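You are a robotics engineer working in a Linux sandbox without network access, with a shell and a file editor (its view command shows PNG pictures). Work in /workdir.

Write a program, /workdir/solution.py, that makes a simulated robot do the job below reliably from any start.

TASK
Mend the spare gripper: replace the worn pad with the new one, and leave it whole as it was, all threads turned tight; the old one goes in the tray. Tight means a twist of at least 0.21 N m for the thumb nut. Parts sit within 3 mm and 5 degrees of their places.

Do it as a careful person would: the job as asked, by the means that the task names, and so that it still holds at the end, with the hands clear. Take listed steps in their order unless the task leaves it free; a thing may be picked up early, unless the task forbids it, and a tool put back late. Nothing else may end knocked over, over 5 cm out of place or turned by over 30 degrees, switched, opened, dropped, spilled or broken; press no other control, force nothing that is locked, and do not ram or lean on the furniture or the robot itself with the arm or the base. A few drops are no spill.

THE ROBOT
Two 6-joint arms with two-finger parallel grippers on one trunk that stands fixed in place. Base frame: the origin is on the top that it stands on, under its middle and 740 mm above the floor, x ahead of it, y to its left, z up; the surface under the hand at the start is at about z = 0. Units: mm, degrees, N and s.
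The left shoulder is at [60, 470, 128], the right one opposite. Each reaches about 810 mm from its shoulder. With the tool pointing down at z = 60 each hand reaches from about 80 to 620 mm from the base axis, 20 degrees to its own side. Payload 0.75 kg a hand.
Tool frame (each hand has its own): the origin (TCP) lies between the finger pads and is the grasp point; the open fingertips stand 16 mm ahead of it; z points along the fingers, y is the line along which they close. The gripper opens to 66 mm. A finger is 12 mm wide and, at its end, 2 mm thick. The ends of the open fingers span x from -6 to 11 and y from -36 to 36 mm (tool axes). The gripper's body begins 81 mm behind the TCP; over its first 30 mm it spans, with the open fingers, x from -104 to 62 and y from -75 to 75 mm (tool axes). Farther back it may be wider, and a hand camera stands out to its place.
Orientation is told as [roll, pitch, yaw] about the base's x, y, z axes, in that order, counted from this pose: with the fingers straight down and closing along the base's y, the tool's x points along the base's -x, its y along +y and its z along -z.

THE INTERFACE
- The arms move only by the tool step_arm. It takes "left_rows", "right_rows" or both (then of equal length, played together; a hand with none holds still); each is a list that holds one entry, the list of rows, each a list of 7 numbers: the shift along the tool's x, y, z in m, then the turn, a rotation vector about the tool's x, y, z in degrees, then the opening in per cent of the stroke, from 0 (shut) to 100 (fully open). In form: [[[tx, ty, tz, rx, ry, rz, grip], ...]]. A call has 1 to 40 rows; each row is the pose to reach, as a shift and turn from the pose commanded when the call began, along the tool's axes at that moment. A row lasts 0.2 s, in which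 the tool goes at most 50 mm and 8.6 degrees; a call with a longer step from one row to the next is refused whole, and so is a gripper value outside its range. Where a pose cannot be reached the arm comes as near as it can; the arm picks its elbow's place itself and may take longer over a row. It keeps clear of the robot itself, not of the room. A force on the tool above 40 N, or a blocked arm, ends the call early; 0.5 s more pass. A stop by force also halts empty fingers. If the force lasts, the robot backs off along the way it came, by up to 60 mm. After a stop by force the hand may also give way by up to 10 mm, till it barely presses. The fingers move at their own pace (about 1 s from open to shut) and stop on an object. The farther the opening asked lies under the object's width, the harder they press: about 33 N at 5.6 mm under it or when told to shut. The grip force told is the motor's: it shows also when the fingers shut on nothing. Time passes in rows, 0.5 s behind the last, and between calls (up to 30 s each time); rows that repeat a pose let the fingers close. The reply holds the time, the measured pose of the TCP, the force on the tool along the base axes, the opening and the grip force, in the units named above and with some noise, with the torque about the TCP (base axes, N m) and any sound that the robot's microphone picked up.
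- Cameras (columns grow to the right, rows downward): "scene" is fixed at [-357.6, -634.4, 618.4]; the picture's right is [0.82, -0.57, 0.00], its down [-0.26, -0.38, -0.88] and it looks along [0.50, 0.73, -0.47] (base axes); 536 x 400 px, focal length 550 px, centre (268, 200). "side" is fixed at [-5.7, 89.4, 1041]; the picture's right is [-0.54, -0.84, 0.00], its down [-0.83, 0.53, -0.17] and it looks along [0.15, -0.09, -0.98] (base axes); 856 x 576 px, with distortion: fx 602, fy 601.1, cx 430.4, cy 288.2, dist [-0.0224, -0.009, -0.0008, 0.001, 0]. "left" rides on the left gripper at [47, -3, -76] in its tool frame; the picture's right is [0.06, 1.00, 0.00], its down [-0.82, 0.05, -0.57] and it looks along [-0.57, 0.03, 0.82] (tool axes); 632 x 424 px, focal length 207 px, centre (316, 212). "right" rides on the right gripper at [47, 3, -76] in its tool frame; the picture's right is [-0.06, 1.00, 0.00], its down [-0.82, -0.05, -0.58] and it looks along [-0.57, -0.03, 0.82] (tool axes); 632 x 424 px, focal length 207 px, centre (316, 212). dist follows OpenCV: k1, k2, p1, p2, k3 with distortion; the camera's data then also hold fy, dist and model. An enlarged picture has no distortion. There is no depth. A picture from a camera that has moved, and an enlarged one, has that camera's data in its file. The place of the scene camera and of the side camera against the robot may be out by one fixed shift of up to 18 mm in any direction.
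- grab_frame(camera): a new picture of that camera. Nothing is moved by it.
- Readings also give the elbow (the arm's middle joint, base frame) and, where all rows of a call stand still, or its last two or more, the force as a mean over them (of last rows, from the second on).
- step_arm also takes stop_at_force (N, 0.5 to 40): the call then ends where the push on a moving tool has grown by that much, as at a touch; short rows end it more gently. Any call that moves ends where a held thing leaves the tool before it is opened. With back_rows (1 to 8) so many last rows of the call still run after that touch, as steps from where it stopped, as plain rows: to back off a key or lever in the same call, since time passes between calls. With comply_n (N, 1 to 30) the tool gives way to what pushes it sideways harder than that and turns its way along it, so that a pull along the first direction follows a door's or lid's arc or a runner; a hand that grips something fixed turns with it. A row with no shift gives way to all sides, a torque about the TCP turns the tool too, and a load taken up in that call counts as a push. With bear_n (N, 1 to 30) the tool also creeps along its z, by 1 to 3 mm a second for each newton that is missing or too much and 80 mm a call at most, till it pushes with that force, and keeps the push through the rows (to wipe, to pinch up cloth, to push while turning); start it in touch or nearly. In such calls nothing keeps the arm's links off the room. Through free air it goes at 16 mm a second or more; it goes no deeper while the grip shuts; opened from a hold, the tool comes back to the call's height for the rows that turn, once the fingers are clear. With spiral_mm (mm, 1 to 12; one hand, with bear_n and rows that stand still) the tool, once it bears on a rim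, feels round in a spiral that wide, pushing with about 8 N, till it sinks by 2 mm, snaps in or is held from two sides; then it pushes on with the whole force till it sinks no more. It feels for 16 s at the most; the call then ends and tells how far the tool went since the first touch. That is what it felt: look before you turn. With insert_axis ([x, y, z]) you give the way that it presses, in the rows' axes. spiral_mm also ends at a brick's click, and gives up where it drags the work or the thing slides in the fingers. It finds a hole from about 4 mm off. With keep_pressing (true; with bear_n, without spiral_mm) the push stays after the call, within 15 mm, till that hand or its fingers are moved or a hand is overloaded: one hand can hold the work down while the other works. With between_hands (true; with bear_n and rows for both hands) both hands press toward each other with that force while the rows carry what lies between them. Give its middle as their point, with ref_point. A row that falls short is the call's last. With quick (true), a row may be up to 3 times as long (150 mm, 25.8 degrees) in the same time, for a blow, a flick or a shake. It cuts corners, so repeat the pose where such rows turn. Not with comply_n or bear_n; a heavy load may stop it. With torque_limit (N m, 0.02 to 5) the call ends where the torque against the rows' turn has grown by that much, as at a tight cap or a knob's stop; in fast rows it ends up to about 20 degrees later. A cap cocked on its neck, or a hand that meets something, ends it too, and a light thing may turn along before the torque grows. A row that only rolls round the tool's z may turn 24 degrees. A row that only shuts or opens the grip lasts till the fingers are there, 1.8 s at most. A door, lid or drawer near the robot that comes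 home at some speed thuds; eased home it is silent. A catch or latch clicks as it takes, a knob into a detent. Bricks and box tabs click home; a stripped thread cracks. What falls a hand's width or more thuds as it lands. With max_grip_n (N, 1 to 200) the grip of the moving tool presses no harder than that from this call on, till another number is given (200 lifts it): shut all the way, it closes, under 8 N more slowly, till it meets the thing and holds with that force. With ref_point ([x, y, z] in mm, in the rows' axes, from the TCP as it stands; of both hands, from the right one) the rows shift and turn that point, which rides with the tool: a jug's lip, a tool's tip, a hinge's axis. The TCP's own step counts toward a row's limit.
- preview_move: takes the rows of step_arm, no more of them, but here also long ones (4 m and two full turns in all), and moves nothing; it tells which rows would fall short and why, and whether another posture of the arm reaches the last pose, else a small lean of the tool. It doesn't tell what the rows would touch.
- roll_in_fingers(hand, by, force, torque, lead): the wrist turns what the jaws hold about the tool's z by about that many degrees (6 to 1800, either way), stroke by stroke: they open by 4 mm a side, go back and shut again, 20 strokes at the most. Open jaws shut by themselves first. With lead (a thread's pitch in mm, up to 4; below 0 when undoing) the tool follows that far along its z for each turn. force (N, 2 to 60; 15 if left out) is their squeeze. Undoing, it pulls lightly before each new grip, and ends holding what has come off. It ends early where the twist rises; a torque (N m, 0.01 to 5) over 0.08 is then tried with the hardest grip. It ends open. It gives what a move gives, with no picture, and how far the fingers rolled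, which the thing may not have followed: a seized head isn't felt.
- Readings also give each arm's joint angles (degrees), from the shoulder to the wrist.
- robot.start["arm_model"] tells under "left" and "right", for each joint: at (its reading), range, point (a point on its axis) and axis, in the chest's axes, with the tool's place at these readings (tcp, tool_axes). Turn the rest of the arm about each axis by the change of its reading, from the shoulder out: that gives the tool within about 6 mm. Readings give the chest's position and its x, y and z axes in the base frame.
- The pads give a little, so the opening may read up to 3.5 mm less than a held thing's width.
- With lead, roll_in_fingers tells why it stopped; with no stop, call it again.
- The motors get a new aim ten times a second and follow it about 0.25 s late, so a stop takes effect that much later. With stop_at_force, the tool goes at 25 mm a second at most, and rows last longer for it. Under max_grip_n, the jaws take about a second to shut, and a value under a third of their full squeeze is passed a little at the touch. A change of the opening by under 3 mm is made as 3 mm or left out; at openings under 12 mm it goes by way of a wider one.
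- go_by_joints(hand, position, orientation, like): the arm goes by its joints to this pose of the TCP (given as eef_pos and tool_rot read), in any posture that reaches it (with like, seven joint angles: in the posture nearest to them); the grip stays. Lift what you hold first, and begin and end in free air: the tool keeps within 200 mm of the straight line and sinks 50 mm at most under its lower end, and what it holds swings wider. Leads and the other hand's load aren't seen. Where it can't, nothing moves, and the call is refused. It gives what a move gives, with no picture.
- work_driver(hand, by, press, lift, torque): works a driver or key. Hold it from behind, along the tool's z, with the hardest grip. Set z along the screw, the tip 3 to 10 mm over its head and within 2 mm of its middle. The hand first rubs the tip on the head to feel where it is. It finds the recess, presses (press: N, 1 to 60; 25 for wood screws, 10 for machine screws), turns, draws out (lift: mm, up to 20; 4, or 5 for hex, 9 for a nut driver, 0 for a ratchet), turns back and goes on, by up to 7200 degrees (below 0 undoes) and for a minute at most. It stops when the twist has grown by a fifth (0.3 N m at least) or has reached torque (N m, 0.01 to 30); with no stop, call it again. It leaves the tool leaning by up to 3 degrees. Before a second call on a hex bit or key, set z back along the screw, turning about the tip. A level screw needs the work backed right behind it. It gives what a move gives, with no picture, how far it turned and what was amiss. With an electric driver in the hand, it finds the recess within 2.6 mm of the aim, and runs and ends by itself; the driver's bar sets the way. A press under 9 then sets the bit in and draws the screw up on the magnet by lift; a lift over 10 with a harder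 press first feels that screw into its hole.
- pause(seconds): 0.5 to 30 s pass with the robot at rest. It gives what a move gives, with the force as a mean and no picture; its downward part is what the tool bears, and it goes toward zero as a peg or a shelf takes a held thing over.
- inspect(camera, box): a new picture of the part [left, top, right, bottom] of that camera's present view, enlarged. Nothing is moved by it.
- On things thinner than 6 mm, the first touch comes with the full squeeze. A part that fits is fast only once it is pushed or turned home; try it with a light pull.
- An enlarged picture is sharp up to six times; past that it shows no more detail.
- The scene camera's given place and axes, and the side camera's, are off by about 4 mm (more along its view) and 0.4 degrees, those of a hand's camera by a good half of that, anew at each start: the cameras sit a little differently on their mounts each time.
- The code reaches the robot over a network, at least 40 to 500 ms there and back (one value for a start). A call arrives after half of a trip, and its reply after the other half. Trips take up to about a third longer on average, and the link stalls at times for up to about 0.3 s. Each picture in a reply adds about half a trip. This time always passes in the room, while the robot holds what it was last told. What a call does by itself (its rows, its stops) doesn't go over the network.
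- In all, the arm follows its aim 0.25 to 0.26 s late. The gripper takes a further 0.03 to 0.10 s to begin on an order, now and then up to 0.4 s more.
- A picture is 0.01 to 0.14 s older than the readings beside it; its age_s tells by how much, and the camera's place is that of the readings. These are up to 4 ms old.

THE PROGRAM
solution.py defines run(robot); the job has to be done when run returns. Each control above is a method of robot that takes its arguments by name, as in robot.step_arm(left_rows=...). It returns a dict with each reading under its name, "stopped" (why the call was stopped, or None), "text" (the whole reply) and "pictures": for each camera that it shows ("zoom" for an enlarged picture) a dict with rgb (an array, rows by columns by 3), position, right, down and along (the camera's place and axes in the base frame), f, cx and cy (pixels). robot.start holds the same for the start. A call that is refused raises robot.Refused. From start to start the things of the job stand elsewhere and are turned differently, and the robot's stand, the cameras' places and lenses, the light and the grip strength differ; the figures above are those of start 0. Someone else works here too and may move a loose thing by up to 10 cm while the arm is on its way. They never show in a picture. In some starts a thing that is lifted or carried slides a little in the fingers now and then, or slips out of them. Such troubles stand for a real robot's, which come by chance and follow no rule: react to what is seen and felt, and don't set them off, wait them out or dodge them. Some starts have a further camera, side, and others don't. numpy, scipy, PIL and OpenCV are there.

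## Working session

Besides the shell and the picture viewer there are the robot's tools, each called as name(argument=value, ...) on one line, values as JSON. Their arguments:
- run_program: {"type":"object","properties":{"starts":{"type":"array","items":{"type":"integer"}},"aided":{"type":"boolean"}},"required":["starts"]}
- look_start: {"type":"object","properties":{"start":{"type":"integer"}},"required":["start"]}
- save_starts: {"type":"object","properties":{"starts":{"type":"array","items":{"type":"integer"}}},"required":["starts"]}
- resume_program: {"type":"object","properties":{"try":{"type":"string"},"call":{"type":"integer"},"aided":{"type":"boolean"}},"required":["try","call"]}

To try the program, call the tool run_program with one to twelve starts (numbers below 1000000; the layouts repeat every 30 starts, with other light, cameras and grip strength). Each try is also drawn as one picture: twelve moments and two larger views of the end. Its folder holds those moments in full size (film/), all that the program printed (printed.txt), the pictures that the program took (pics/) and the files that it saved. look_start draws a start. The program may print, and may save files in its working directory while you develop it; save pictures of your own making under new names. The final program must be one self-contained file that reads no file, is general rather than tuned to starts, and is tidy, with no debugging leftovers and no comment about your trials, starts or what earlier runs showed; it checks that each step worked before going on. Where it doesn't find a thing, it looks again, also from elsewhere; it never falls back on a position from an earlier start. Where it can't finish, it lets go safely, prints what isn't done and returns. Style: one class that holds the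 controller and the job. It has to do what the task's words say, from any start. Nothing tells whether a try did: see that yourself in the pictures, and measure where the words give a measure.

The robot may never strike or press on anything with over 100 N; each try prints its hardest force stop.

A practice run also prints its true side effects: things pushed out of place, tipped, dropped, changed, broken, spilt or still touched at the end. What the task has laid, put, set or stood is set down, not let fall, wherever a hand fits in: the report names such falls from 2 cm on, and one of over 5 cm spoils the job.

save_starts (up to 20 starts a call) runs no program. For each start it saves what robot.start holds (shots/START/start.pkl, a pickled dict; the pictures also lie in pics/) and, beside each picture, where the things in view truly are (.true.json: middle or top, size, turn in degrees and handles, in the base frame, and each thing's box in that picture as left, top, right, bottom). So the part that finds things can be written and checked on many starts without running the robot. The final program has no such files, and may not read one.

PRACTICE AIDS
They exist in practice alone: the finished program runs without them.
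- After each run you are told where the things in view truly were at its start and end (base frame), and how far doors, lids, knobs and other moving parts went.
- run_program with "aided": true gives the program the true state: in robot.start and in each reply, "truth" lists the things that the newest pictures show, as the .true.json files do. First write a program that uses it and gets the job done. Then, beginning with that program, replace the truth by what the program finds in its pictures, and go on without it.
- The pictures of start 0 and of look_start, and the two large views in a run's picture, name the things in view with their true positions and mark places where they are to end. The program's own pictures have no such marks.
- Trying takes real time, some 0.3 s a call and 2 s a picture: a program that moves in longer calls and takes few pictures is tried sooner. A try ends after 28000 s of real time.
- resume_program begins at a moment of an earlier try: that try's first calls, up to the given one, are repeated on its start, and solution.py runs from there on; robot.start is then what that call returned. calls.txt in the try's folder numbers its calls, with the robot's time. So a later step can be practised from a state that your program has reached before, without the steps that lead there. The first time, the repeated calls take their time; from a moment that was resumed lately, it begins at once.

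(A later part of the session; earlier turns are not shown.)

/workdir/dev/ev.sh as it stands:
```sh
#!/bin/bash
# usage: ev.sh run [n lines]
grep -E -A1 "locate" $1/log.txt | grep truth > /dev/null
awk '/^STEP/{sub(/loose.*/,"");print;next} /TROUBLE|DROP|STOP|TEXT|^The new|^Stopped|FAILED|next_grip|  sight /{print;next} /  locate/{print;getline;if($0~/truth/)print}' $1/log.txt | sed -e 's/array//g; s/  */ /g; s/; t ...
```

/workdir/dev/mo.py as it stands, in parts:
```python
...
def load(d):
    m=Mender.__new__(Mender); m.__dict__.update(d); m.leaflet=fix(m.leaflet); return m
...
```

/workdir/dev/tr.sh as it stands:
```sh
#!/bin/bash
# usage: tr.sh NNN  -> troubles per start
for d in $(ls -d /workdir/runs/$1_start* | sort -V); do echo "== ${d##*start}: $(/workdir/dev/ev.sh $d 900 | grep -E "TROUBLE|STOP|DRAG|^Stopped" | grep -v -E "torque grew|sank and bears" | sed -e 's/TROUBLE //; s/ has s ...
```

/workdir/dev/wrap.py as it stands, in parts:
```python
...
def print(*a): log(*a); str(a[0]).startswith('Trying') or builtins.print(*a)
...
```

run_program(starts=[30,31,32,33,34,35,36,37,38,39,40,41], aided=true)

```text
start 30: the program ran to its end; ended at 614 s after 332 calls; force stops 0; side effects: none; picture: runs/026_start30/film.png
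truly, at the start (base frame, mm): finger pad middle [220.0, 124.0, 88.0], turned 90.0 degrees; pad keeper middle [220.0, 162.0, 93.0], turned 90.0 degrees; new pad middle [69.0, 75.0, 26.0], turned -61.0 degrees; pad keeper middle [220.0, -22.0, 93.0], turned -90.0 degrees; thumb nut middle [220.0, 168.0, 107.0], turned -90.0 degrees; thumb nut middle [220.0, -28.0, 107.0], turned -90.0 degrees; worn pad middle [220.0, 16.0, 88.0], turned -90.0 degrees; scrap tray top [264.0, -232.0, 4.0], turned -67.0 degrees; leaflet middle [465.0, 77.0, 133.0], turned -91.0 degrees; tray middle [264.0, -232.0, 15.0], turned -67.0 degrees
truly, at the end (base frame, mm): finger pad middle [220.0, 124.0, 88.0], turned 90.0 degrees; pad keeper middle [220.0, 162.0, 93.0], turned 90.0 degrees; new pad middle [220.0, 15.0, 88.0], turned -90.0 degrees; pad keeper middle [220.0, -22.0, 93.0], turned -90.0 degrees; thumb nut middle [220.0, 168.0, 107.0], turned -90.0 degrees; thumb nut middle [220.0, -28.0, 107.0], turned -46.0 degrees; worn pad middle [267.0, -228.0, 30.0], turned 23.0 degrees; scrap tray top [264.0, -232.0, 4.0], turned -67.0 degrees; tray middle [264.0, -232.0, 15.0], turned -67.0 degrees; leaflet middle [465.0, 77.0, 133.0], turned -91.0 degrees
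The new pad is in, the nut is tight and the worn pad is in the tray.

start 31: the program ran to its end; ended at 694 s after 383 calls; force stops 0; side effects: none; picture: runs/026_start31/film.png
truly, at the start (base frame, mm): finger pad middle [270.0, 24.0, 88.0], turned 90.0 degrees; pad keeper middle [270.0, 62.0, 93.0], turned 90.0 degrees; new pad middle [155.0, 40.0, 26.0], turned -143.0 degrees; pad keeper middle [270.0, -122.0, 93.0], turned -90.0 degrees; thumb nut middle [270.0, 68.0, 107.0], turned -90.0 degrees; thumb nut middle [270.0, -128.0, 107.0], turned -90.0 degrees; worn pad middle [270.0, -84.0, 88.0], turned -90.0 degrees; scrap tray top [287.0, -290.0, 4.0], turned -88.0 degrees; tray middle [287.0, -290.0, 15.0], turned -88.0 degrees; leaflet middle [551.0, -60.0, 133.0], turned -95.0 degrees
truly, at the end (base frame, mm): finger pad middle [270.0, 24.0, 88.0], turned 90.0 degrees; pad keeper middle [270.0, 62.0, 93.0], turned 90.0 degrees; new pad middle [270.0, -84.0, 88.0], turned -90.0 degrees; pad keeper middle [270.0, -122.0, 93.0], turned -90.0 degrees; thumb nut middle [270.0, 68.0, 107.0], turned -90.0 degrees; thumb nut middle [270.0, -128.0, 107.0], turned -177.0 degrees; worn pad middle [290.0, -296.0, 30.0], turned 1.0 degrees; scrap tray top [287.0, -290.0, 4.0], turned -88.0 degrees; tray middle [287.0, -290.0, 15.0], turned -88.0 degrees
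The new pad is in, the nut is tight and the worn pad is in the tray.

start 32: the program ran to its end; ended at 553 s after 302 calls; force stops 0; side effects: none; picture: runs/026_start32/film.png
truly, at the start (base frame, mm): finger pad middle [270.0, 124.0, 88.0], turned 90.0 degrees; pad keeper middle [270.0, 162.0, 93.0], turned 90.0 degrees; new pad middle [135.0, 52.0, 26.0], turned -46.0 degrees; pad keeper middle [270.0, -22.0, 93.0], turned -90.0 degrees; thumb nut middle [270.0, 168.0, 107.0], turned -90.0 degrees; thumb nut middle [270.0, -28.0, 107.0], turned -90.0 degrees; worn pad middle [270.0, 16.0, 88.0], turned -90.0 degrees; scrap tray top [151.0, -179.0, 4.0], turned -89.0 degrees; leaflet middle [469.0, -28.0, 133.0], turned -91.0 degrees; tray middle [151.0, -179.0, 15.0], turned -89.0 degrees
truly, at the end (base frame, mm): finger pad middle [270.0, 124.0, 88.0], turned 90.0 degrees; pad keeper middle [270.0, 162.0, 93.0], turned 90.0 degrees; new pad middle [270.0, 16.0, 88.0], turned -90.0 degrees; pad keeper middle [270.0, -22.0, 93.0], turned -91.0 degrees; thumb nut middle [270.0, 168.0, 107.0], turned -90.0 degrees; thumb nut middle [270.0, -28.0, 107.0], turned -128.0 degrees; worn pad middle [154.0, -177.0, 30.0], turned 1.0 degrees; scrap tray top [151.0, -179.0, 4.0], turned -89.0 degrees; tray middle [151.0, -179.0, 15.0], turned -89.0 degrees
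The new pad is in, the nut is tight and the worn pad is in the tray.

start 33: the program ran to its end; ended at 583 s after 316 calls; force stops 0; side effects: none; picture: runs/026_start33/film.png
truly, at the start (base frame, mm): finger pad middle [270.0, 24.0, 88.0], turned 90.0 degrees; pad keeper middle [270.0, 62.0, 93.0], turned 90.0 degrees; new pad middle [176.0, 156.0, 26.0], turned 47.0 degrees; pad keeper middle [270.0, -122.0, 93.0], turned -90.0 degrees; thumb nut middle [270.0, 68.0, 107.0], turned -90.0 degrees; thumb nut middle [270.0, -128.0, 107.0], turned -90.0 degrees; worn pad middle [270.0, -84.0, 88.0], turned -90.0 degrees; scrap tray top [237.0, -306.0, 4.0], turned -81.0 degrees; leaflet middle [470.0, -114.0, 133.0], turned -93.0 degrees; tray middle [237.0, -306.0, 15.0], turned -81.0 degrees
truly, at the end (base frame, mm): finger pad middle [270.0, 24.0, 88.0], turned 90.0 degrees; pad keeper middle [270.0, 62.0, 93.0], turned 90.0 degrees; new pad middle [270.0, -85.0, 88.0], turned -90.0 degrees; pad keeper middle [270.0, -122.0, 93.0], turned -90.0 degrees; thumb nut middle [270.0, 68.0, 107.0], turned -90.0 degrees; thumb nut middle [270.0, -128.0, 107.0], turned -58.0 degrees; worn pad middle [242.0, -305.0, 30.0], turned 8.0 degrees; scrap tray top [237.0, -306.0, 4.0], turned -81.0 degrees; tray middle [237.0, -306.0, 15.0], turned -81.0 degrees; leaflet middle [470.0, -114.0, 133.0], turned -93.0 degrees
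The new pad is in, the nut is tight and the worn pad is in the tray.

start 34: the program ran to its end; ended at 601 s after 327 calls; force stops 0; side effects: none; picture: runs/026_start34/film.png
truly, at the start (base frame, mm): finger pad middle [270.0, 24.0, 88.0], turned 90.0 degrees; pad keeper middle [270.0, 62.0, 93.0], turned 90.0 degrees; new pad middle [192.0, 228.0, 26.0], turned 147.0 degrees; pad keeper middle [270.0, -122.0, 93.0], turned -90.0 degrees; thumb nut middle [270.0, 68.0, 107.0], turned -90.0 degrees; thumb nut middle [270.0, -128.0, 107.0], turned -90.0 degrees; worn pad middle [270.0, -84.0, 88.0], turned -90.0 degrees; scrap tray top [176.0, -271.0, 4.0], turned -88.0 degrees; leaflet middle [525.0, -97.0, 133.0], turned -87.0 degrees; tray middle [176.0, -271.0, 15.0], turned -88.0 degrees
truly, at the end (base frame, mm): finger pad middle [270.0, 24.0, 88.0], turned 90.0 degrees; pad keeper middle [270.0, 62.0, 93.0], turned 90.0 degrees; new pad middle [270.0, -85.0, 88.0], turned -90.0 degrees; pad keeper middle [270.0, -122.0, 93.0], turned -91.0 degrees; thumb nut middle [270.0, 68.0, 107.0], turned -90.0 degrees; thumb nut middle [270.0, -128.0, 107.0], turned -68.0 degrees; worn pad middle [179.0, -269.0, 30.0], turned 2.0 degrees; scrap tray top [176.0, -271.0, 4.0], turned -88.0 degrees; tray middle [176.0, -271.0, 15.0], turned -88.0 degrees; leaflet middle [525.0, -97.0, 133.0], turned -87.0 degrees
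The new pad is in, the nut is tight and the worn pad is in the tray.

start 35: the program ran to its end; ended at 566 s after 314 calls; force stops 0; side effects: none; picture: runs/026_start35/film.png
truly, at the start (base frame, mm): finger pad middle [270.0, -26.0, 88.0], turned 90.0 degrees; pad keeper middle [270.0, 12.0, 93.0], turned 90.0 degrees; new pad middle [285.0, 124.0, 26.0], turned -126.0 degrees; pad keeper middle [270.0, -172.0, 93.0], turned -90.0 degrees; thumb nut middle [270.0, 18.0, 107.0], turned -90.0 degrees; thumb nut middle [270.0, -178.0, 107.0], turned -90.0 degrees; worn pad middle [270.0, -134.0, 88.0], turned -90.0 degrees; scrap tray top [225.0, -344.0, 4.0], turned -124.0 degrees; leaflet middle [474.0, -183.0, 133.0], turned -93.0 degrees; tray middle [225.0, -344.0, 15.0], turned -124.0 degrees; work gloves middle [602.0, 359.0, 13.0], turned -102.0 degrees; steel parts dish middle [600.0, 720.0, 21.0], turned -90.0 degrees
truly, at the end (base frame, mm): finger pad middle [270.0, -26.0, 88.0], turned 90.0 degrees; pad keeper middle [270.0, 12.0, 93.0], turned 90.0 degrees; new pad middle [270.0, -135.0, 88.0], turned -90.0 degrees; pad keeper middle [270.0, -172.0, 93.0], turned -90.0 degrees; thumb nut middle [270.0, 18.0, 107.0], turned -90.0 degrees; thumb nut middle [270.0, -178.0, 107.0], turned -49.0 degrees; worn pad middle [227.0, -346.0, 30.0], turned -34.0 degrees; scrap tray top [225.0, -344.0, 4.0], turned -124.0 degrees; tray middle [225.0, -344.0, 15.0], turned -124.0 degrees; leaflet middle [474.0, -183.0, 133.0], turned -93.0 degrees
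The new pad is in, the nut is tight and the worn pad is in the tray.

start 36: the program ran to its end; ended at 645 s after 330 calls; force stops 0; side effects: none; picture: runs/026_start36/film.png
truly, at the start (base frame, mm): finger pad middle [170.0, 74.0, 88.0], turned 90.0 degrees; pad keeper middle [170.0, 112.0, 93.0], turned 90.0 degrees; new pad middle [165.0, 240.0, 26.0], turned -92.0 degrees; pad keeper middle [170.0, -72.0, 93.0], turned -90.0 degrees; thumb nut middle [170.0, 118.0, 107.0], turned -90.0 degrees; thumb nut middle [170.0, -78.0, 107.0], turned -90.0 degrees; worn pad middle [170.0, -34.0, 88.0], turned -90.0 degrees; scrap tray top [74.0, -249.0, 4.0], turned -60.0 degrees; leaflet middle [400.0, 33.0, 133.0], turned -100.0 degrees; work gloves middle [502.0, 459.0, 13.0], turned -102.0 degrees; tray middle [74.0, -249.0, 15.0], turned -60.0 degrees
truly, at the end (base frame, mm): finger pad middle [170.0, 74.0, 88.0], turned 90.0 degrees; pad keeper middle [170.0, 112.0, 93.0], turned 90.0 degrees; new pad middle [170.0, -35.0, 88.0], turned -90.0 degrees; pad keeper middle [170.0, -72.0, 93.0], turned -90.0 degrees; thumb nut middle [170.0, 118.0, 107.0], turned -90.0 degrees; thumb nut middle [170.0, -78.0, 107.0], turned -33.0 degrees; worn pad middle [81.0, -248.0, 30.0], turned 29.0 degrees; scrap tray top [73.0, -249.0, 4.0], turned -60.0 degrees; tray middle [73.0, -249.0, 15.0], turned -60.0 degrees; leaflet middle [400.0, 33.0, 133.0], turned -100.0 degrees; work gloves middle [502.0, 459.0, 13.0], turned -102.0 degrees
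The new pad is in, the nut is tight and the worn pad is in the tray.

start 37: the program ran to its end; ended at 553 s after 326 calls; force stops 0; side effects: none; picture: runs/026_start37/film.png
truly, at the start (base frame, mm): finger pad middle [220.0, 24.0, 88.0], turned 90.0 degrees; pad keeper middle [220.0, 62.0, 93.0], turned 90.0 degrees; new pad middle [143.0, 205.0, 26.0], turned -153.0 degrees; pad keeper middle [220.0, -122.0, 93.0], turned -90.0 degrees; thumb nut middle [220.0, 68.0, 107.0], turned -90.0 degrees; thumb nut middle [220.0, -128.0, 107.0], turned -90.0 degrees; worn pad middle [220.0, -84.0, 88.0], turned -90.0 degrees; scrap tray top [228.0, -307.0, 4.0], turned -93.0 degrees; leaflet middle [448.0, -55.0, 133.0], turned -88.0 degrees; tray middle [228.0, -307.0, 15.0], turned -93.0 degrees
truly, at the end (base frame, mm): finger pad middle [220.0, 24.0, 88.0], turned 90.0 degrees; pad keeper middle [220.0, 62.0, 93.0], turned 90.0 degrees; new pad middle [220.0, -85.0, 88.0], turned -90.0 degrees; pad keeper middle [220.0, -122.0, 93.0], turned -90.0 degrees; thumb nut middle [220.0, 68.0, 107.0], turned -90.0 degrees; thumb nut middle [220.0, -128.0, 107.0], turned -86.0 degrees; worn pad middle [232.0, -305.0, 30.0], turned -3.0 degrees; scrap tray top [228.0, -307.0, 4.0], turned -93.0 degrees; tray middle [228.0, -307.0, 15.0], turned -93.0 degrees; leaflet middle [448.0, -55.0, 133.0], turned -88.0 degrees
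The new pad is in, the nut is tight and the worn pad is in the tray.

start 38: the program ran to its end; ended at 769 s after 465 calls; force stops 0; side effects: none; picture: runs/026_start38/film.png
truly, at the start (base frame, mm): finger pad middle [170.0, 74.0, 88.0], turned 90.0 degrees; pad keeper middle [170.0, 112.0, 93.0], turned 90.0 degrees; new pad middle [16.0, 321.0, 26.0], turned 97.0 degrees; pad keeper middle [170.0, -72.0, 93.0], turned -90.0 degrees; thumb nut middle [170.0, 118.0, 107.0], turned -90.0 degrees; thumb nut middle [170.0, -78.0, 107.0], turned -90.0 degrees; worn pad middle [170.0, -34.0, 88.0], turned -90.0 degrees; scrap tray top [56.0, -265.0, 4.0], turned -102.0 degrees; work gloves middle [502.0, 459.0, 13.0], turned -102.0 degrees; leaflet middle [451.0, -54.0, 133.0], turned -93.0 degrees
truly, at the end (base frame, mm): finger pad middle [170.0, 74.0, 88.0], turned 90.0 degrees; pad keeper middle [170.0, 112.0, 93.0], turned 90.0 degrees; new pad middle [170.0, -35.0, 88.0], turned -90.0 degrees; pad keeper middle [170.0, -72.0, 93.0], turned -90.0 degrees; thumb nut middle [170.0, 118.0, 107.0], turned -90.0 degrees; thumb nut middle [170.0, -78.0, 107.0], turned -144.0 degrees; worn pad middle [62.0, -265.0, 30.0], turned -13.0 degrees; scrap tray top [56.0, -265.0, 4.0], turned -102.0 degrees; tray middle [56.0, -265.0, 15.0], turned -102.0 degrees; leaflet middle [451.0, -54.0, 133.0], turned -93.0 degrees; work gloves middle [502.0, 459.0, 13.0], turned -102.0 degrees
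The new pad is in, the nut is tight and the worn pad is in the tray.

start 39: the program ran to its end; ended at 535 s after 307 calls; force stops 0; side effects: none; picture: runs/026_start39/film.png
truly, at the start (base frame, mm): finger pad middle [270.0, 24.0, 88.0], turned 90.0 degrees; pad keeper middle [270.0, 62.0, 93.0], turned 90.0 degrees; new pad middle [150.0, -66.0, 26.0], turned -10.0 degrees; pad keeper middle [270.0, -122.0, 93.0], turned -90.0 degrees; thumb nut middle [270.0, 68.0, 107.0], turned -90.0 degrees; thumb nut middle [270.0, -128.0, 107.0], turned -90.0 degrees; worn pad middle [270.0, -84.0, 88.0], turned -90.0 degrees; scrap tray top [222.0, -309.0, 4.0], turned -77.0 degrees; leaflet middle [486.0, -115.0, 133.0], turned -81.0 degrees; tray middle [222.0, -309.0, 15.0], turned -77.0 degrees
truly, at the end (base frame, mm): finger pad middle [270.0, 24.0, 88.0], turned 90.0 degrees; pad keeper middle [270.0, 62.0, 93.0], turned 90.0 degrees; new pad middle [270.0, -84.0, 88.0], turned -90.0 degrees; pad keeper middle [270.0, -122.0, 93.0], turned -90.0 degrees; thumb nut middle [270.0, 68.0, 107.0], turned -90.0 degrees; thumb nut middle [270.0, -128.0, 107.0], turned -128.0 degrees; worn pad middle [227.0, -306.0, 30.0], turned 14.0 degrees; scrap tray top [222.0, -309.0, 4.0], turned -77.0 degrees; tray middle [222.0, -309.0, 15.0], turned -77.0 degrees; leaflet middle [486.0, -115.0, 133.0], turned -81.0 degrees
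The new pad is in, the nut is tight and the worn pad is in the tray.

start 40: the program ran to its end; ended at 517 s after 308 calls; force stops 0; side effects: none; picture: runs/026_start40/film.png
truly, at the start (base frame, mm): finger pad middle [220.0, 74.0, 88.0], turned 90.0 degrees; pad keeper middle [220.0, 112.0, 93.0], turned 90.0 degrees; new pad middle [124.0, 178.0, 26.0], turned -94.0 degrees; pad keeper middle [220.0, -72.0, 93.0], turned -90.0 degrees; thumb nut middle [220.0, 118.0, 107.0], turned -90.0 degrees; thumb nut middle [220.0, -78.0, 107.0], turned -90.0 degrees; worn pad middle [220.0, -34.0, 88.0], turned -90.0 degrees; scrap tray top [122.0, -177.0, 4.0], turned -56.0 degrees; leaflet middle [453.0, -9.0, 133.0], turned -92.0 degrees; tray middle [122.0, -177.0, 15.0], turned -56.0 degrees; work gloves middle [552.0, 459.0, 13.0], turned -102.0 degrees
truly, at the end (base frame, mm): finger pad middle [220.0, 74.0, 88.0], turned 90.0 degrees; pad keeper middle [220.0, 112.0, 93.0], turned 90.0 degrees; new pad middle [220.0, -34.0, 88.0], turned -90.0 degrees; pad keeper middle [220.0, -72.0, 93.0], turned -90.0 degrees; thumb nut middle [220.0, 118.0, 107.0], turned -90.0 degrees; thumb nut middle [220.0, -78.0, 107.0], turned -57.0 degrees; worn pad middle [127.0, -175.0, 30.0], turned 34.0 degrees; scrap tray top [122.0, -177.0, 4.0], turned -56.0 degrees; tray middle [122.0, -177.0, 15.0], turned -56.0 degrees
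The new pad is in, the nut is tight and the worn pad is in the tray.

start 41: the program ran to its end; ended at 635 s after 335 calls; force stops 0; side effects: none; picture: runs/026_start41/film.png
truly, at the start (base frame, mm): finger pad middle [320.0, 74.0, 88.0], turned 90.0 degrees; pad keeper middle [320.0, 112.0, 93.0], turned 90.0 degrees; new pad middle [116.0, 183.0, 26.0], turned -141.0 degrees; pad keeper middle [320.0, -72.0, 93.0], turned -90.0 degrees; thumb nut middle [320.0, 118.0, 107.0], turned -90.0 degrees; thumb nut middle [320.0, -78.0, 107.0], turned -90.0 degrees; worn pad middle [320.0, -34.0, 88.0], turned -90.0 degrees; scrap tray top [320.0, -236.0, 4.0], turned -90.0 degrees; tray middle [320.0, -236.0, 15.0], turned -90.0 degrees; leaflet middle [594.0, -39.0, 133.0], turned -79.0 degrees
truly, at the end (base frame, mm): finger pad middle [320.0, 74.0, 88.0], turned 90.0 degrees; pad keeper middle [320.0, 112.0, 93.0], turned 90.0 degrees; new pad middle [320.0, -34.0, 88.0], turned -90.0 degrees; pad keeper middle [320.0, -72.0, 93.0], turned -90.0 degrees; thumb nut middle [320.0, 118.0, 107.0], turned -90.0 degrees; thumb nut middle [320.0, -78.0, 107.0], turned -43.0 degrees; worn pad middle [325.0, -237.0, 30.0], turned 0.0 degrees; scrap tray top [320.0, -236.0, 4.0], turned -90.0 degrees; tray middle [320.0, -236.0, 15.0], turned -90.0 degrees
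The new pad is in, the nut is tight and the worn pad is in the tray.
```

```bash
cd /workdir; dev/tr.sh 026; cat > dev/fin.py <<'E'
import sys, glob, pickle, numpy as np
for d in sorted(glob.glob('/workdir/runs/%s_start*' % sys.argv[1])):
    rec = pickle.load(open(d + '/rec.pkl', 'rb'))
    M = [r['right_moment'][2] for c, a, r in rec if c == 'step_arm' and 'right_rows' in a and len(a['right_rows'][0]) == 1 and abs(a['right_rows'][0][0][5] - 2.5) < 1e-6]
    D = [r['right_moment'][2] for c, a, r in rec if c == 'step_arm' and a.get('torque_limit') == 0.12 and not r['stopped']]
    F = max(np.linalg.norm(r.get(h + '_wrist_force', [0])) for c, a, r in rec for h in ('left', 'right'))
    k = [t for c, a, r in rec[-30:] for t in r.get('truth') or [] if t['name'] in ('pad keeper', 'thumb nut', 'new pad')]
    print(d[-12:], 'drag', np.round(np.median(D), 2) if D else None, 'twist', M[-4:], len(M), 'Fmax %.0f' % F, 'tilts', sorted({t['tilt'] for t in k if 'tilt' in t}))
E
python dev/fin.py 026; dev/ev.sh runs/026_start38 100 | cut -c1-150 | grep -v -E "next_grip|truth"
```

```text
== 30:  
== 31: 72 nut SLIP;138 tray is not to be seen; 
== 32:  STOP 168 force [-0.2, -0.2, 1.9];168 fingers met something on their way to the keeper; 
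== 33:  
== 34:  
== 35:  
== 36:  
== 37:  
== 38: 150 tray is not to be seen;372 tray is not to be seen;387 tray is not to be seen;402 tray is not to be seen;417 tray is not to be seen;432 tray is not to be seen;447 tray is not to be seen; 
== 39:  
== 40:  
== 41: 169 new pad does not go down to its seat; 
/026_start30 drag 0.05 twist [0.39, 0.42] 2 Fmax 16 tilts [0]
/026_start31 drag 0.04 twist [0.17, 0.26, 0.38, 0.43] 12 Fmax 16 tilts [0]
/026_start32 drag 0.07 twist [0.27, 0.34, 0.42, 0.45] 7 Fmax 21 tilts [0]
/026_start33 drag 0.06 twist [0.28, 0.36, 0.39, 0.38] 10 Fmax 16 tilts [0]
/026_start34 drag 0.04 twist [0.32, 0.33, 0.39, 0.42] 5 Fmax 17 tilts [0]
/026_start35 drag 0.02 twist [0.33, 0.38, 0.38, 0.49] 7 Fmax 16 tilts [0]
/026_start36 drag 0.06 twist [0.35, 0.33, 0.39, 0.42] 9 Fmax 20 tilts [0]
/026_start37 drag 0.06 twist [0.14, 0.24, 0.39, 0.43] 12 Fmax 19 tilts [0]
/026_start38 drag 0.06 twist [0.28, 0.34, 0.4, 0.42] 6 Fmax 16 tilts [0]
/026_start39 drag 0.04 twist [0.27, 0.3, 0.39, 0.46] 5 Fmax 17 tilts [0]
/026_start40 drag 0.07 twist [0.31, 0.32, 0.4, 0.47] 5 Fmax 15 tilts [0]
/026_start41 drag 0.06 twist [0.29, 0.36, 0.37, 0.44] 5 Fmax 15 tilts [0]
STEP ['worn pad', 'keeper', 'nut'] held {} 
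STEP ['worn pad', 'keeper', 'nut'] held {} 
 locate new pad [ 41.75 317.82 25. ] (([ 17.84, 314.76, 25.18]), 'yaw -174.3 tilt 0.4') 8 [0.78, 0.77, 0.51, 0.24] cpu 12 fit 13
STEP ['worn pad', 'keeper', 'nut'] held {} 
STEP ['worn pad', 'keeper'] held {'right': 'nut'} 
STEP ['worn pad', 'keeper'] held {} 
STEP ['worn pad'] held {'right': 'keeper'} 
STEP ['worn pad'] held {} 
STEP [] held {'right': 'worn pad'} 
 sight right tray None
 sight right tray None
 sight right tray None
TROUBLE 150 the tray is not to be seen
STEP [] held {'right': 'worn pad'} 
 sight right tray None
 sight right tray (([ 58.17, -267.65, -0.72]), 'yaw 77.1 tilt 0.1')
 sight right tray (([ 59.97, -268.1 , 4.83]), 'yaw 77.2 tilt 0.0')
STEP [] held {} 
 sight left new pad (([ 16.94, 309.44, 0.61]), 'yaw -173.6 tilt 0.9')
STEP [] held {'left': 'new pad'} 
 STOP 224 stopped in row 5 (left hand): it sank and bears again, or is held from two sides [0.5, 0.9, 2.6]
STEP ['new pad'] held {} 
 sight right keeper (([ 204.36, -305.57, 0.17]), 'yaw -1.2 tilt 0.4')
STEP ['new pad'] held {'right': 'keeper'} 
STEP ['new pad', 'keeper'] held {} 
 sight right nut (([ 206.73, -216.63, 0.73]), 'yaw 72.7 tilt 0.0')
STEP ['new pad', 'keeper'] held {'right': 'nut'} 
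STEP ['new pad', 'keeper', 'nut'] held {} 
 STOP 346 stopped in row 18 (right hand): the torque grew by the amount asked [-0.5, -0.2, 0.2]
STEP ['new pad', 'keeper', 'nut'] held {} 
 sight right tray None
 sight right tray None
 sight right tray None
TROUBLE 372 the tray is not to be seen
STEP ['new pad', 'keeper', 'nut'] held {} 
STEP ['new pad', 'keeper', 'nut'] held {} 
 sight right tray None
 sight right tray None
 sight right tray None
TROUBLE 387 the tray is not to be seen
STEP ['new pad', 'keeper', 'nut'] held {} 
STEP ['new pad', 'keeper', 'nut'] held {} 
 sight right tray None
 sight right tray None
 sight right tray None
TROUBLE 402 the tray is not to be seen
STEP ['new pad', 'keeper', 'nut'] held {} 
STEP ['new pad', 'keeper', 'nut'] held {} 
 sight right tray None
 sight right tray None
 sight right tray None
TROUBLE 417 the tray is not to be seen
STEP ['new pad', 'keeper', 'nut'] held {} 
STEP ['new pad', 'keeper', 'nut'] held {} 
 sight right tray None
 sight right tray None
 sight right tray None
TROUBLE 432 the tray is not to be seen
STEP ['new pad', 'keeper', 'nut'] held {} 
STEP ['new pad', 'keeper', 'nut'] held {} 
 sight right tray None
 sight right tray None
 sight right tray None
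TROUBLE 447 the tray is not to be seen
STEP ['new pad', 'keeper', 'nut'] held {} 
STEP ['new pad', 'keeper', 'nut'] held {} 
 sight right tray None
 sight right tray None
 sight right tray (([ 60.38, -263.29, 4.15]), 'yaw 77.3 tilt 0.0')
The new pad is in, the nut is tight and the worn pad is in the tray.
```

View /workdir/runs/026_start38/film.png

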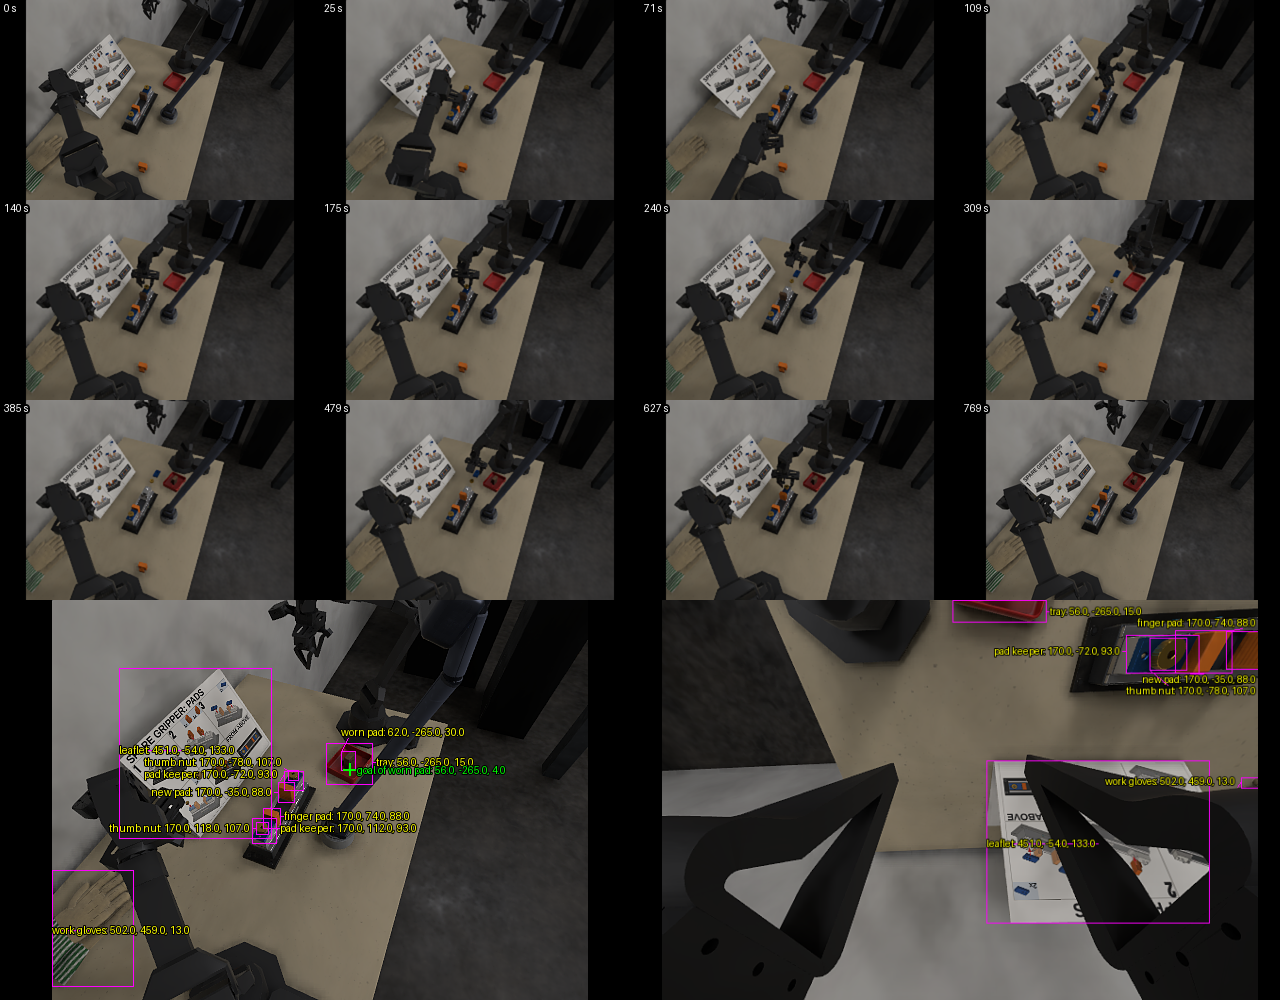

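```bash
cd /workdir && S() { sed -e 's/array//g; s/  */ /g' runs/$1/log.txt; }; S 026_start31 | grep -B10 -A6 "TROUBLE 138" | cut -c1-170; echo; S 026_start38 | grep -B8 "TROUBLE 372" | cut -c1-170;  echo; S 026_start32 | grep -B12 -A12 "TROUBLE 168" | cut -c1-170; echo; S 026_start41 | grep -B16 -A16 "TROUBLE 169" | cut -c1-170; ls runs/026_start38/pics | tail -12; ls runs/026_start31/pics | grep -E "^13"
```

```text
 fit refine 0.47
 sight right tray None
 note tray [ 287.04 -282.63 0. ] yaw 90.0 tilt 0.0
 fit 34 share 0.58 moved [-0.46 -0.01 3.49 -0.01 -0. 1.71] at [ 285.93 -296.41 18.49] yaw 1.7 tilt 0.0
 fit refine 0.50
 sight right tray None
 note tray [ 286.62 -294.07 0. ] yaw 90.0 tilt 0.0
 fit 35 share 0.55 moved [-0.84 -0.02 3.44 -0. -0. 1.69] at [ 286.04 -294.97 18.44] yaw 1.7 tilt 0.0
 fit refine 0.47
 sight right tray None
TROUBLE 138 the tray is not to be seen
=== checkpoint t08 138 t 270.6 real 437
Trying again: the tray is not to be seen.
=== checkpoint s09 139 t 272.0 real 438
STEP [] held {'right': 'worn pad'} loose {'new pad': [161.0, 44.0, 0.0], 'nut': [203.0, -185.0, 1.0], 'keeper': [134.0, -220.0, 0.0]} binned False
 note tray [ 287.1 -282.91 0. ] yaw 90.0 tilt 0.0
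 fit 36 share 0.57 moved [-0.35 -0.01 3.57 -0. -0. 1.64] at [ 285.89 -296.29 18.57] yaw 1.6 tilt 0.0

 note tray [ 60.17 -261.8 0. ] yaw 75.0 tilt 0.0
 fit 78 share 0.95 moved [ 0.01 -0.61 8.71 -0.01 0.01 2.4 ] at [ 59.34 -263.31 23.71] yaw 2.4 tilt 0.0
 fit refine 0.92
 sight right tray None
 note tray [ 60.16 -261.74 0. ] yaw 75.0 tilt 0.0
 fit 79 share 0.96 moved [-0.15 -0.52 8.41 0.01 0.01 2.39] at [ 59.1 -263.07 23.41] yaw 2.4 tilt 0.0
 fit refine 0.93
 sight right tray None
TROUBLE 372 the tray is not to be seen

STEP ['new pad'] held {} loose {'nut': [140.0, -60.0, 0.0], 'keeper': [274.0, -160.0, 0.0], 'worn pad': [152.0, -178.0, 1.0], 'tray': [155.0, -177.0, 2.0]} binned True
 next_grip keeper right GRIP 0s yaw 90 tilt 0 None
 fit 60 share 0.78 moved [-0.98 2.27 0.17 -0.01 0.01 -0.27] at [ 279.02 -157.73 5.17] yaw -0.3 tilt 0.0
 holes keeper 0.61 0.03 tilt 0 
 fit refine 0.72
 fit 61 share 0.78 moved [ 0.69 -0.21 0.18 -0. 0. -0.27] at [ 279.02 -157.73 5.18] yaw -0.3 tilt 0.0
 holes keeper 0.03 0.61 tilt 0 FLIP
 fit refine 0.72
 sight right keeper (([ 273.02, -157.7 , 0.18]), 'yaw -90.3 tilt 0.0')
 truth keeper [272.0, -160.0, 5.0] 180.0 0 mine-true [7.02 2.27 0.17] yaw -0.3 tilt 0.0
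 next_grip keeper right GRIP 0s yaw 90 tilt 0 None
 STOP 168 stopped in row 6 (right hand): the force on the tool changed by as much as was asked; the commanded pose now lies on the row's line, as far along as the tool go
TROUBLE 168 the fingers met something on their way to the keeper
=== checkpoint t10 168 t 304.5 real 495
Trying again: the fingers met something on their way to the keeper.
=== checkpoint s11 170 t 308.9 real 501
STEP ['new pad'] held {} loose {'nut': [140.0, -60.0, 0.0], 'worn pad': [152.0, -178.0, 1.0], 'tray': [155.0, -177.0, 2.0], 'keeper': [273.0, -158.0, 0.0]} binned True
 next_grip keeper right GRIP 0s yaw -90 tilt 0 None
 fit 62 share 0.81 moved [-3.47 -5.26 -0.04 0.01 -0.04 -1.44] at [ 275.56 -162.99 5.14] yaw -1.4 tilt 0.0
 holes keeper 0.73 0.04 tilt 0 
 fit refine 0.77
 fit 63 share 0.81 moved [-0.41 0.17 0.13 0. -0. -1.7 ] at [ 275.55 -162.99 5.13] yaw -1.7 tilt 0.0
 holes keeper 0.04 0.73 tilt 0 FLIP
 fit refine 0.77
 sight right keeper (([ 269.56, -162.81, 0.14]), 'yaw -91.7 tilt 0.0')

 truth new pad [116.0, 183.0, 26.0] -141.0 0 mine-true [ 7.6 -1.12 -0.16] yaw 0.1 tilt 0.4
 next_grip new pad left GRIP 0s yaw 90 tilt 0 None
 settle 0 [-0.53 -0.19 0.6 -0.21 0.21 -0.15]
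 fit 48 share 0.96 moved [-0.88 -0.56 0.25 -0. -0.09 -0.23] at [127.98 184.34 40.92] yaw -51.0 tilt 0.5
 held True new pad [ 0.12 1.29 30.93] tool z in part [-0. 0. -1.] open 39.0
 truth new pad [116.0, 181.0, 67.0] -141.0 0 mine-true [ 6.7 -0.78 -0.13] yaw 0.0 tilt 0.5
=== checkpoint s09 135 t 265.5 real 421
STEP [] held {'left': 'new pad'} loose {'nut': [220.0, -160.0, 0.0], 'keeper': [180.0, -226.0, 0.0], 'worn pad': [327.0, -235.0, 7.0], 'tray': [329.0, -235.0, 2.0]} binne
 fit 49 share 0.82 moved [-1.78 0.03 1.45 0.07 -0.57 -0.2 ] at [328.01 -76.55 1.43] yaw 0.4 tilt 0.6
 fit 50 share 0.82 moved [-0.11 -0.23 -0.24 0.12 -0.15 -0.05] at [328.12 -76.59 1.12] yaw 0.4 tilt 0.7
 zero left [-1.16 -0.1 0. 2.34 -0.95 1.32] rig [328.06 -76.17] 0.74
 fit 51 share 0.97 moved [-0. -0.01 0.14 0.14 0.09 0.03] at [329.38 -31.91 105.14] yaw 0.3 tilt 1.0
 held True new pad [ 0.12 1.31 30.79] tool z in part [ 0. 0. -1.] open 39.0
 truth new pad [322.0, -39.0, 126.0] -90.0 1 mine-true [7.54 1.04 5.25] yaw 0.3 tilt 1.0
 settle 8 [ -1.39 1.65 -10.64 0.64 0.42 0.06]
 sink 20 [ 2.11 -3.98 -15.54 0.4 0.21 0.04] over floor 2.9 F [2.3, -2.2, 8.0]
TROUBLE 169 the new pad does not go down to its seat
=== checkpoint t09 169 t 325.0 real 517
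Trying again: the new pad does not go down to its seat.
=== checkpoint s10 171 t 329.5 real 523
STEP [] held {'left': 'new pad'} loose {'nut': [220.0, -160.0, 0.0], 'keeper': [180.0, -226.0, 0.0], 'worn pad': [327.0, -235.0, 7.0], 'tray': [329.0, -235.0, 2.0]} binne
 fit 52 share 0.84 moved [ 0.4 0.95 -1.23 0.21 0.05 0.11] at [328.44 -74.88 -1.34] yaw 0.8 tilt 0.2
 fit 53 share 0.81 moved [ 0. -0.18 -0.23 0.1 -0.01 0. ] at [328.45 -74.9 -1.62] yaw 0.8 tilt 0.3
 zero left [-1.15 -0.1 -0.15 2.38 -0.94 1.27] rig [328.19 -76.26] 0.73
 fit 54 share 0.90 moved [-0.03 -0.01 -0.05 -0.22 0.04 0.08] at [322.56 -26.79 88.05] yaw 0.5 tilt 1.3
 held True new pad [ 0.15 1.31 30.84] tool z in part [ 0. 0.01 -1. ] open 39.0
 truth new pad [315.0, -35.0, 114.0] -90.0 1 mine-true [ 8. 1.24 -0.07] yaw 0.5 tilt 1.3
 settle 8 [ 0.85 -2.57 3.76 -0.56 -0.25 -0.29]
 sink 8 [ 0.01 -0.95 -0.11 0.1 0.1 -0.03] over floor 4.4 F [-1.1, 1.7, 9.1]
 STOP 193 stopped in row 5 (left hand): it sank and bears again, or is held from two sides; the commanded pose is now the measured one [-0.1, 1.1, -0.5]
 sink 9 [ 0.08 -0.1 0.01 -0. 0.1 -0. ] over floor 10.4 F [-0.1, -0.6, 8.7]
 lower 10 [ 0.2 0.65 -0.35 0.17 -0.07 0.02] F [-0.1, -0.6, 8.7] None
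 fit 55 share 0.89 moved [-0.05 -0.59 -0.31 0.13 -0.07 -0.05] at [328.23 -76.65 -0.38] yaw 0.7 tilt 0.2
502_right.json
502_right.png
503_zoom.json
503_zoom.png
505_right.json
505_right.png
507_right.json
507_right.png
508_zoom.json
508_zoom.png
509_right.json
509_right.png
130_right.json
130_right.png
131_zoom.json
131_zoom.png
137_zoom.json
137_zoom.png
139_right.json
139_right.png
```

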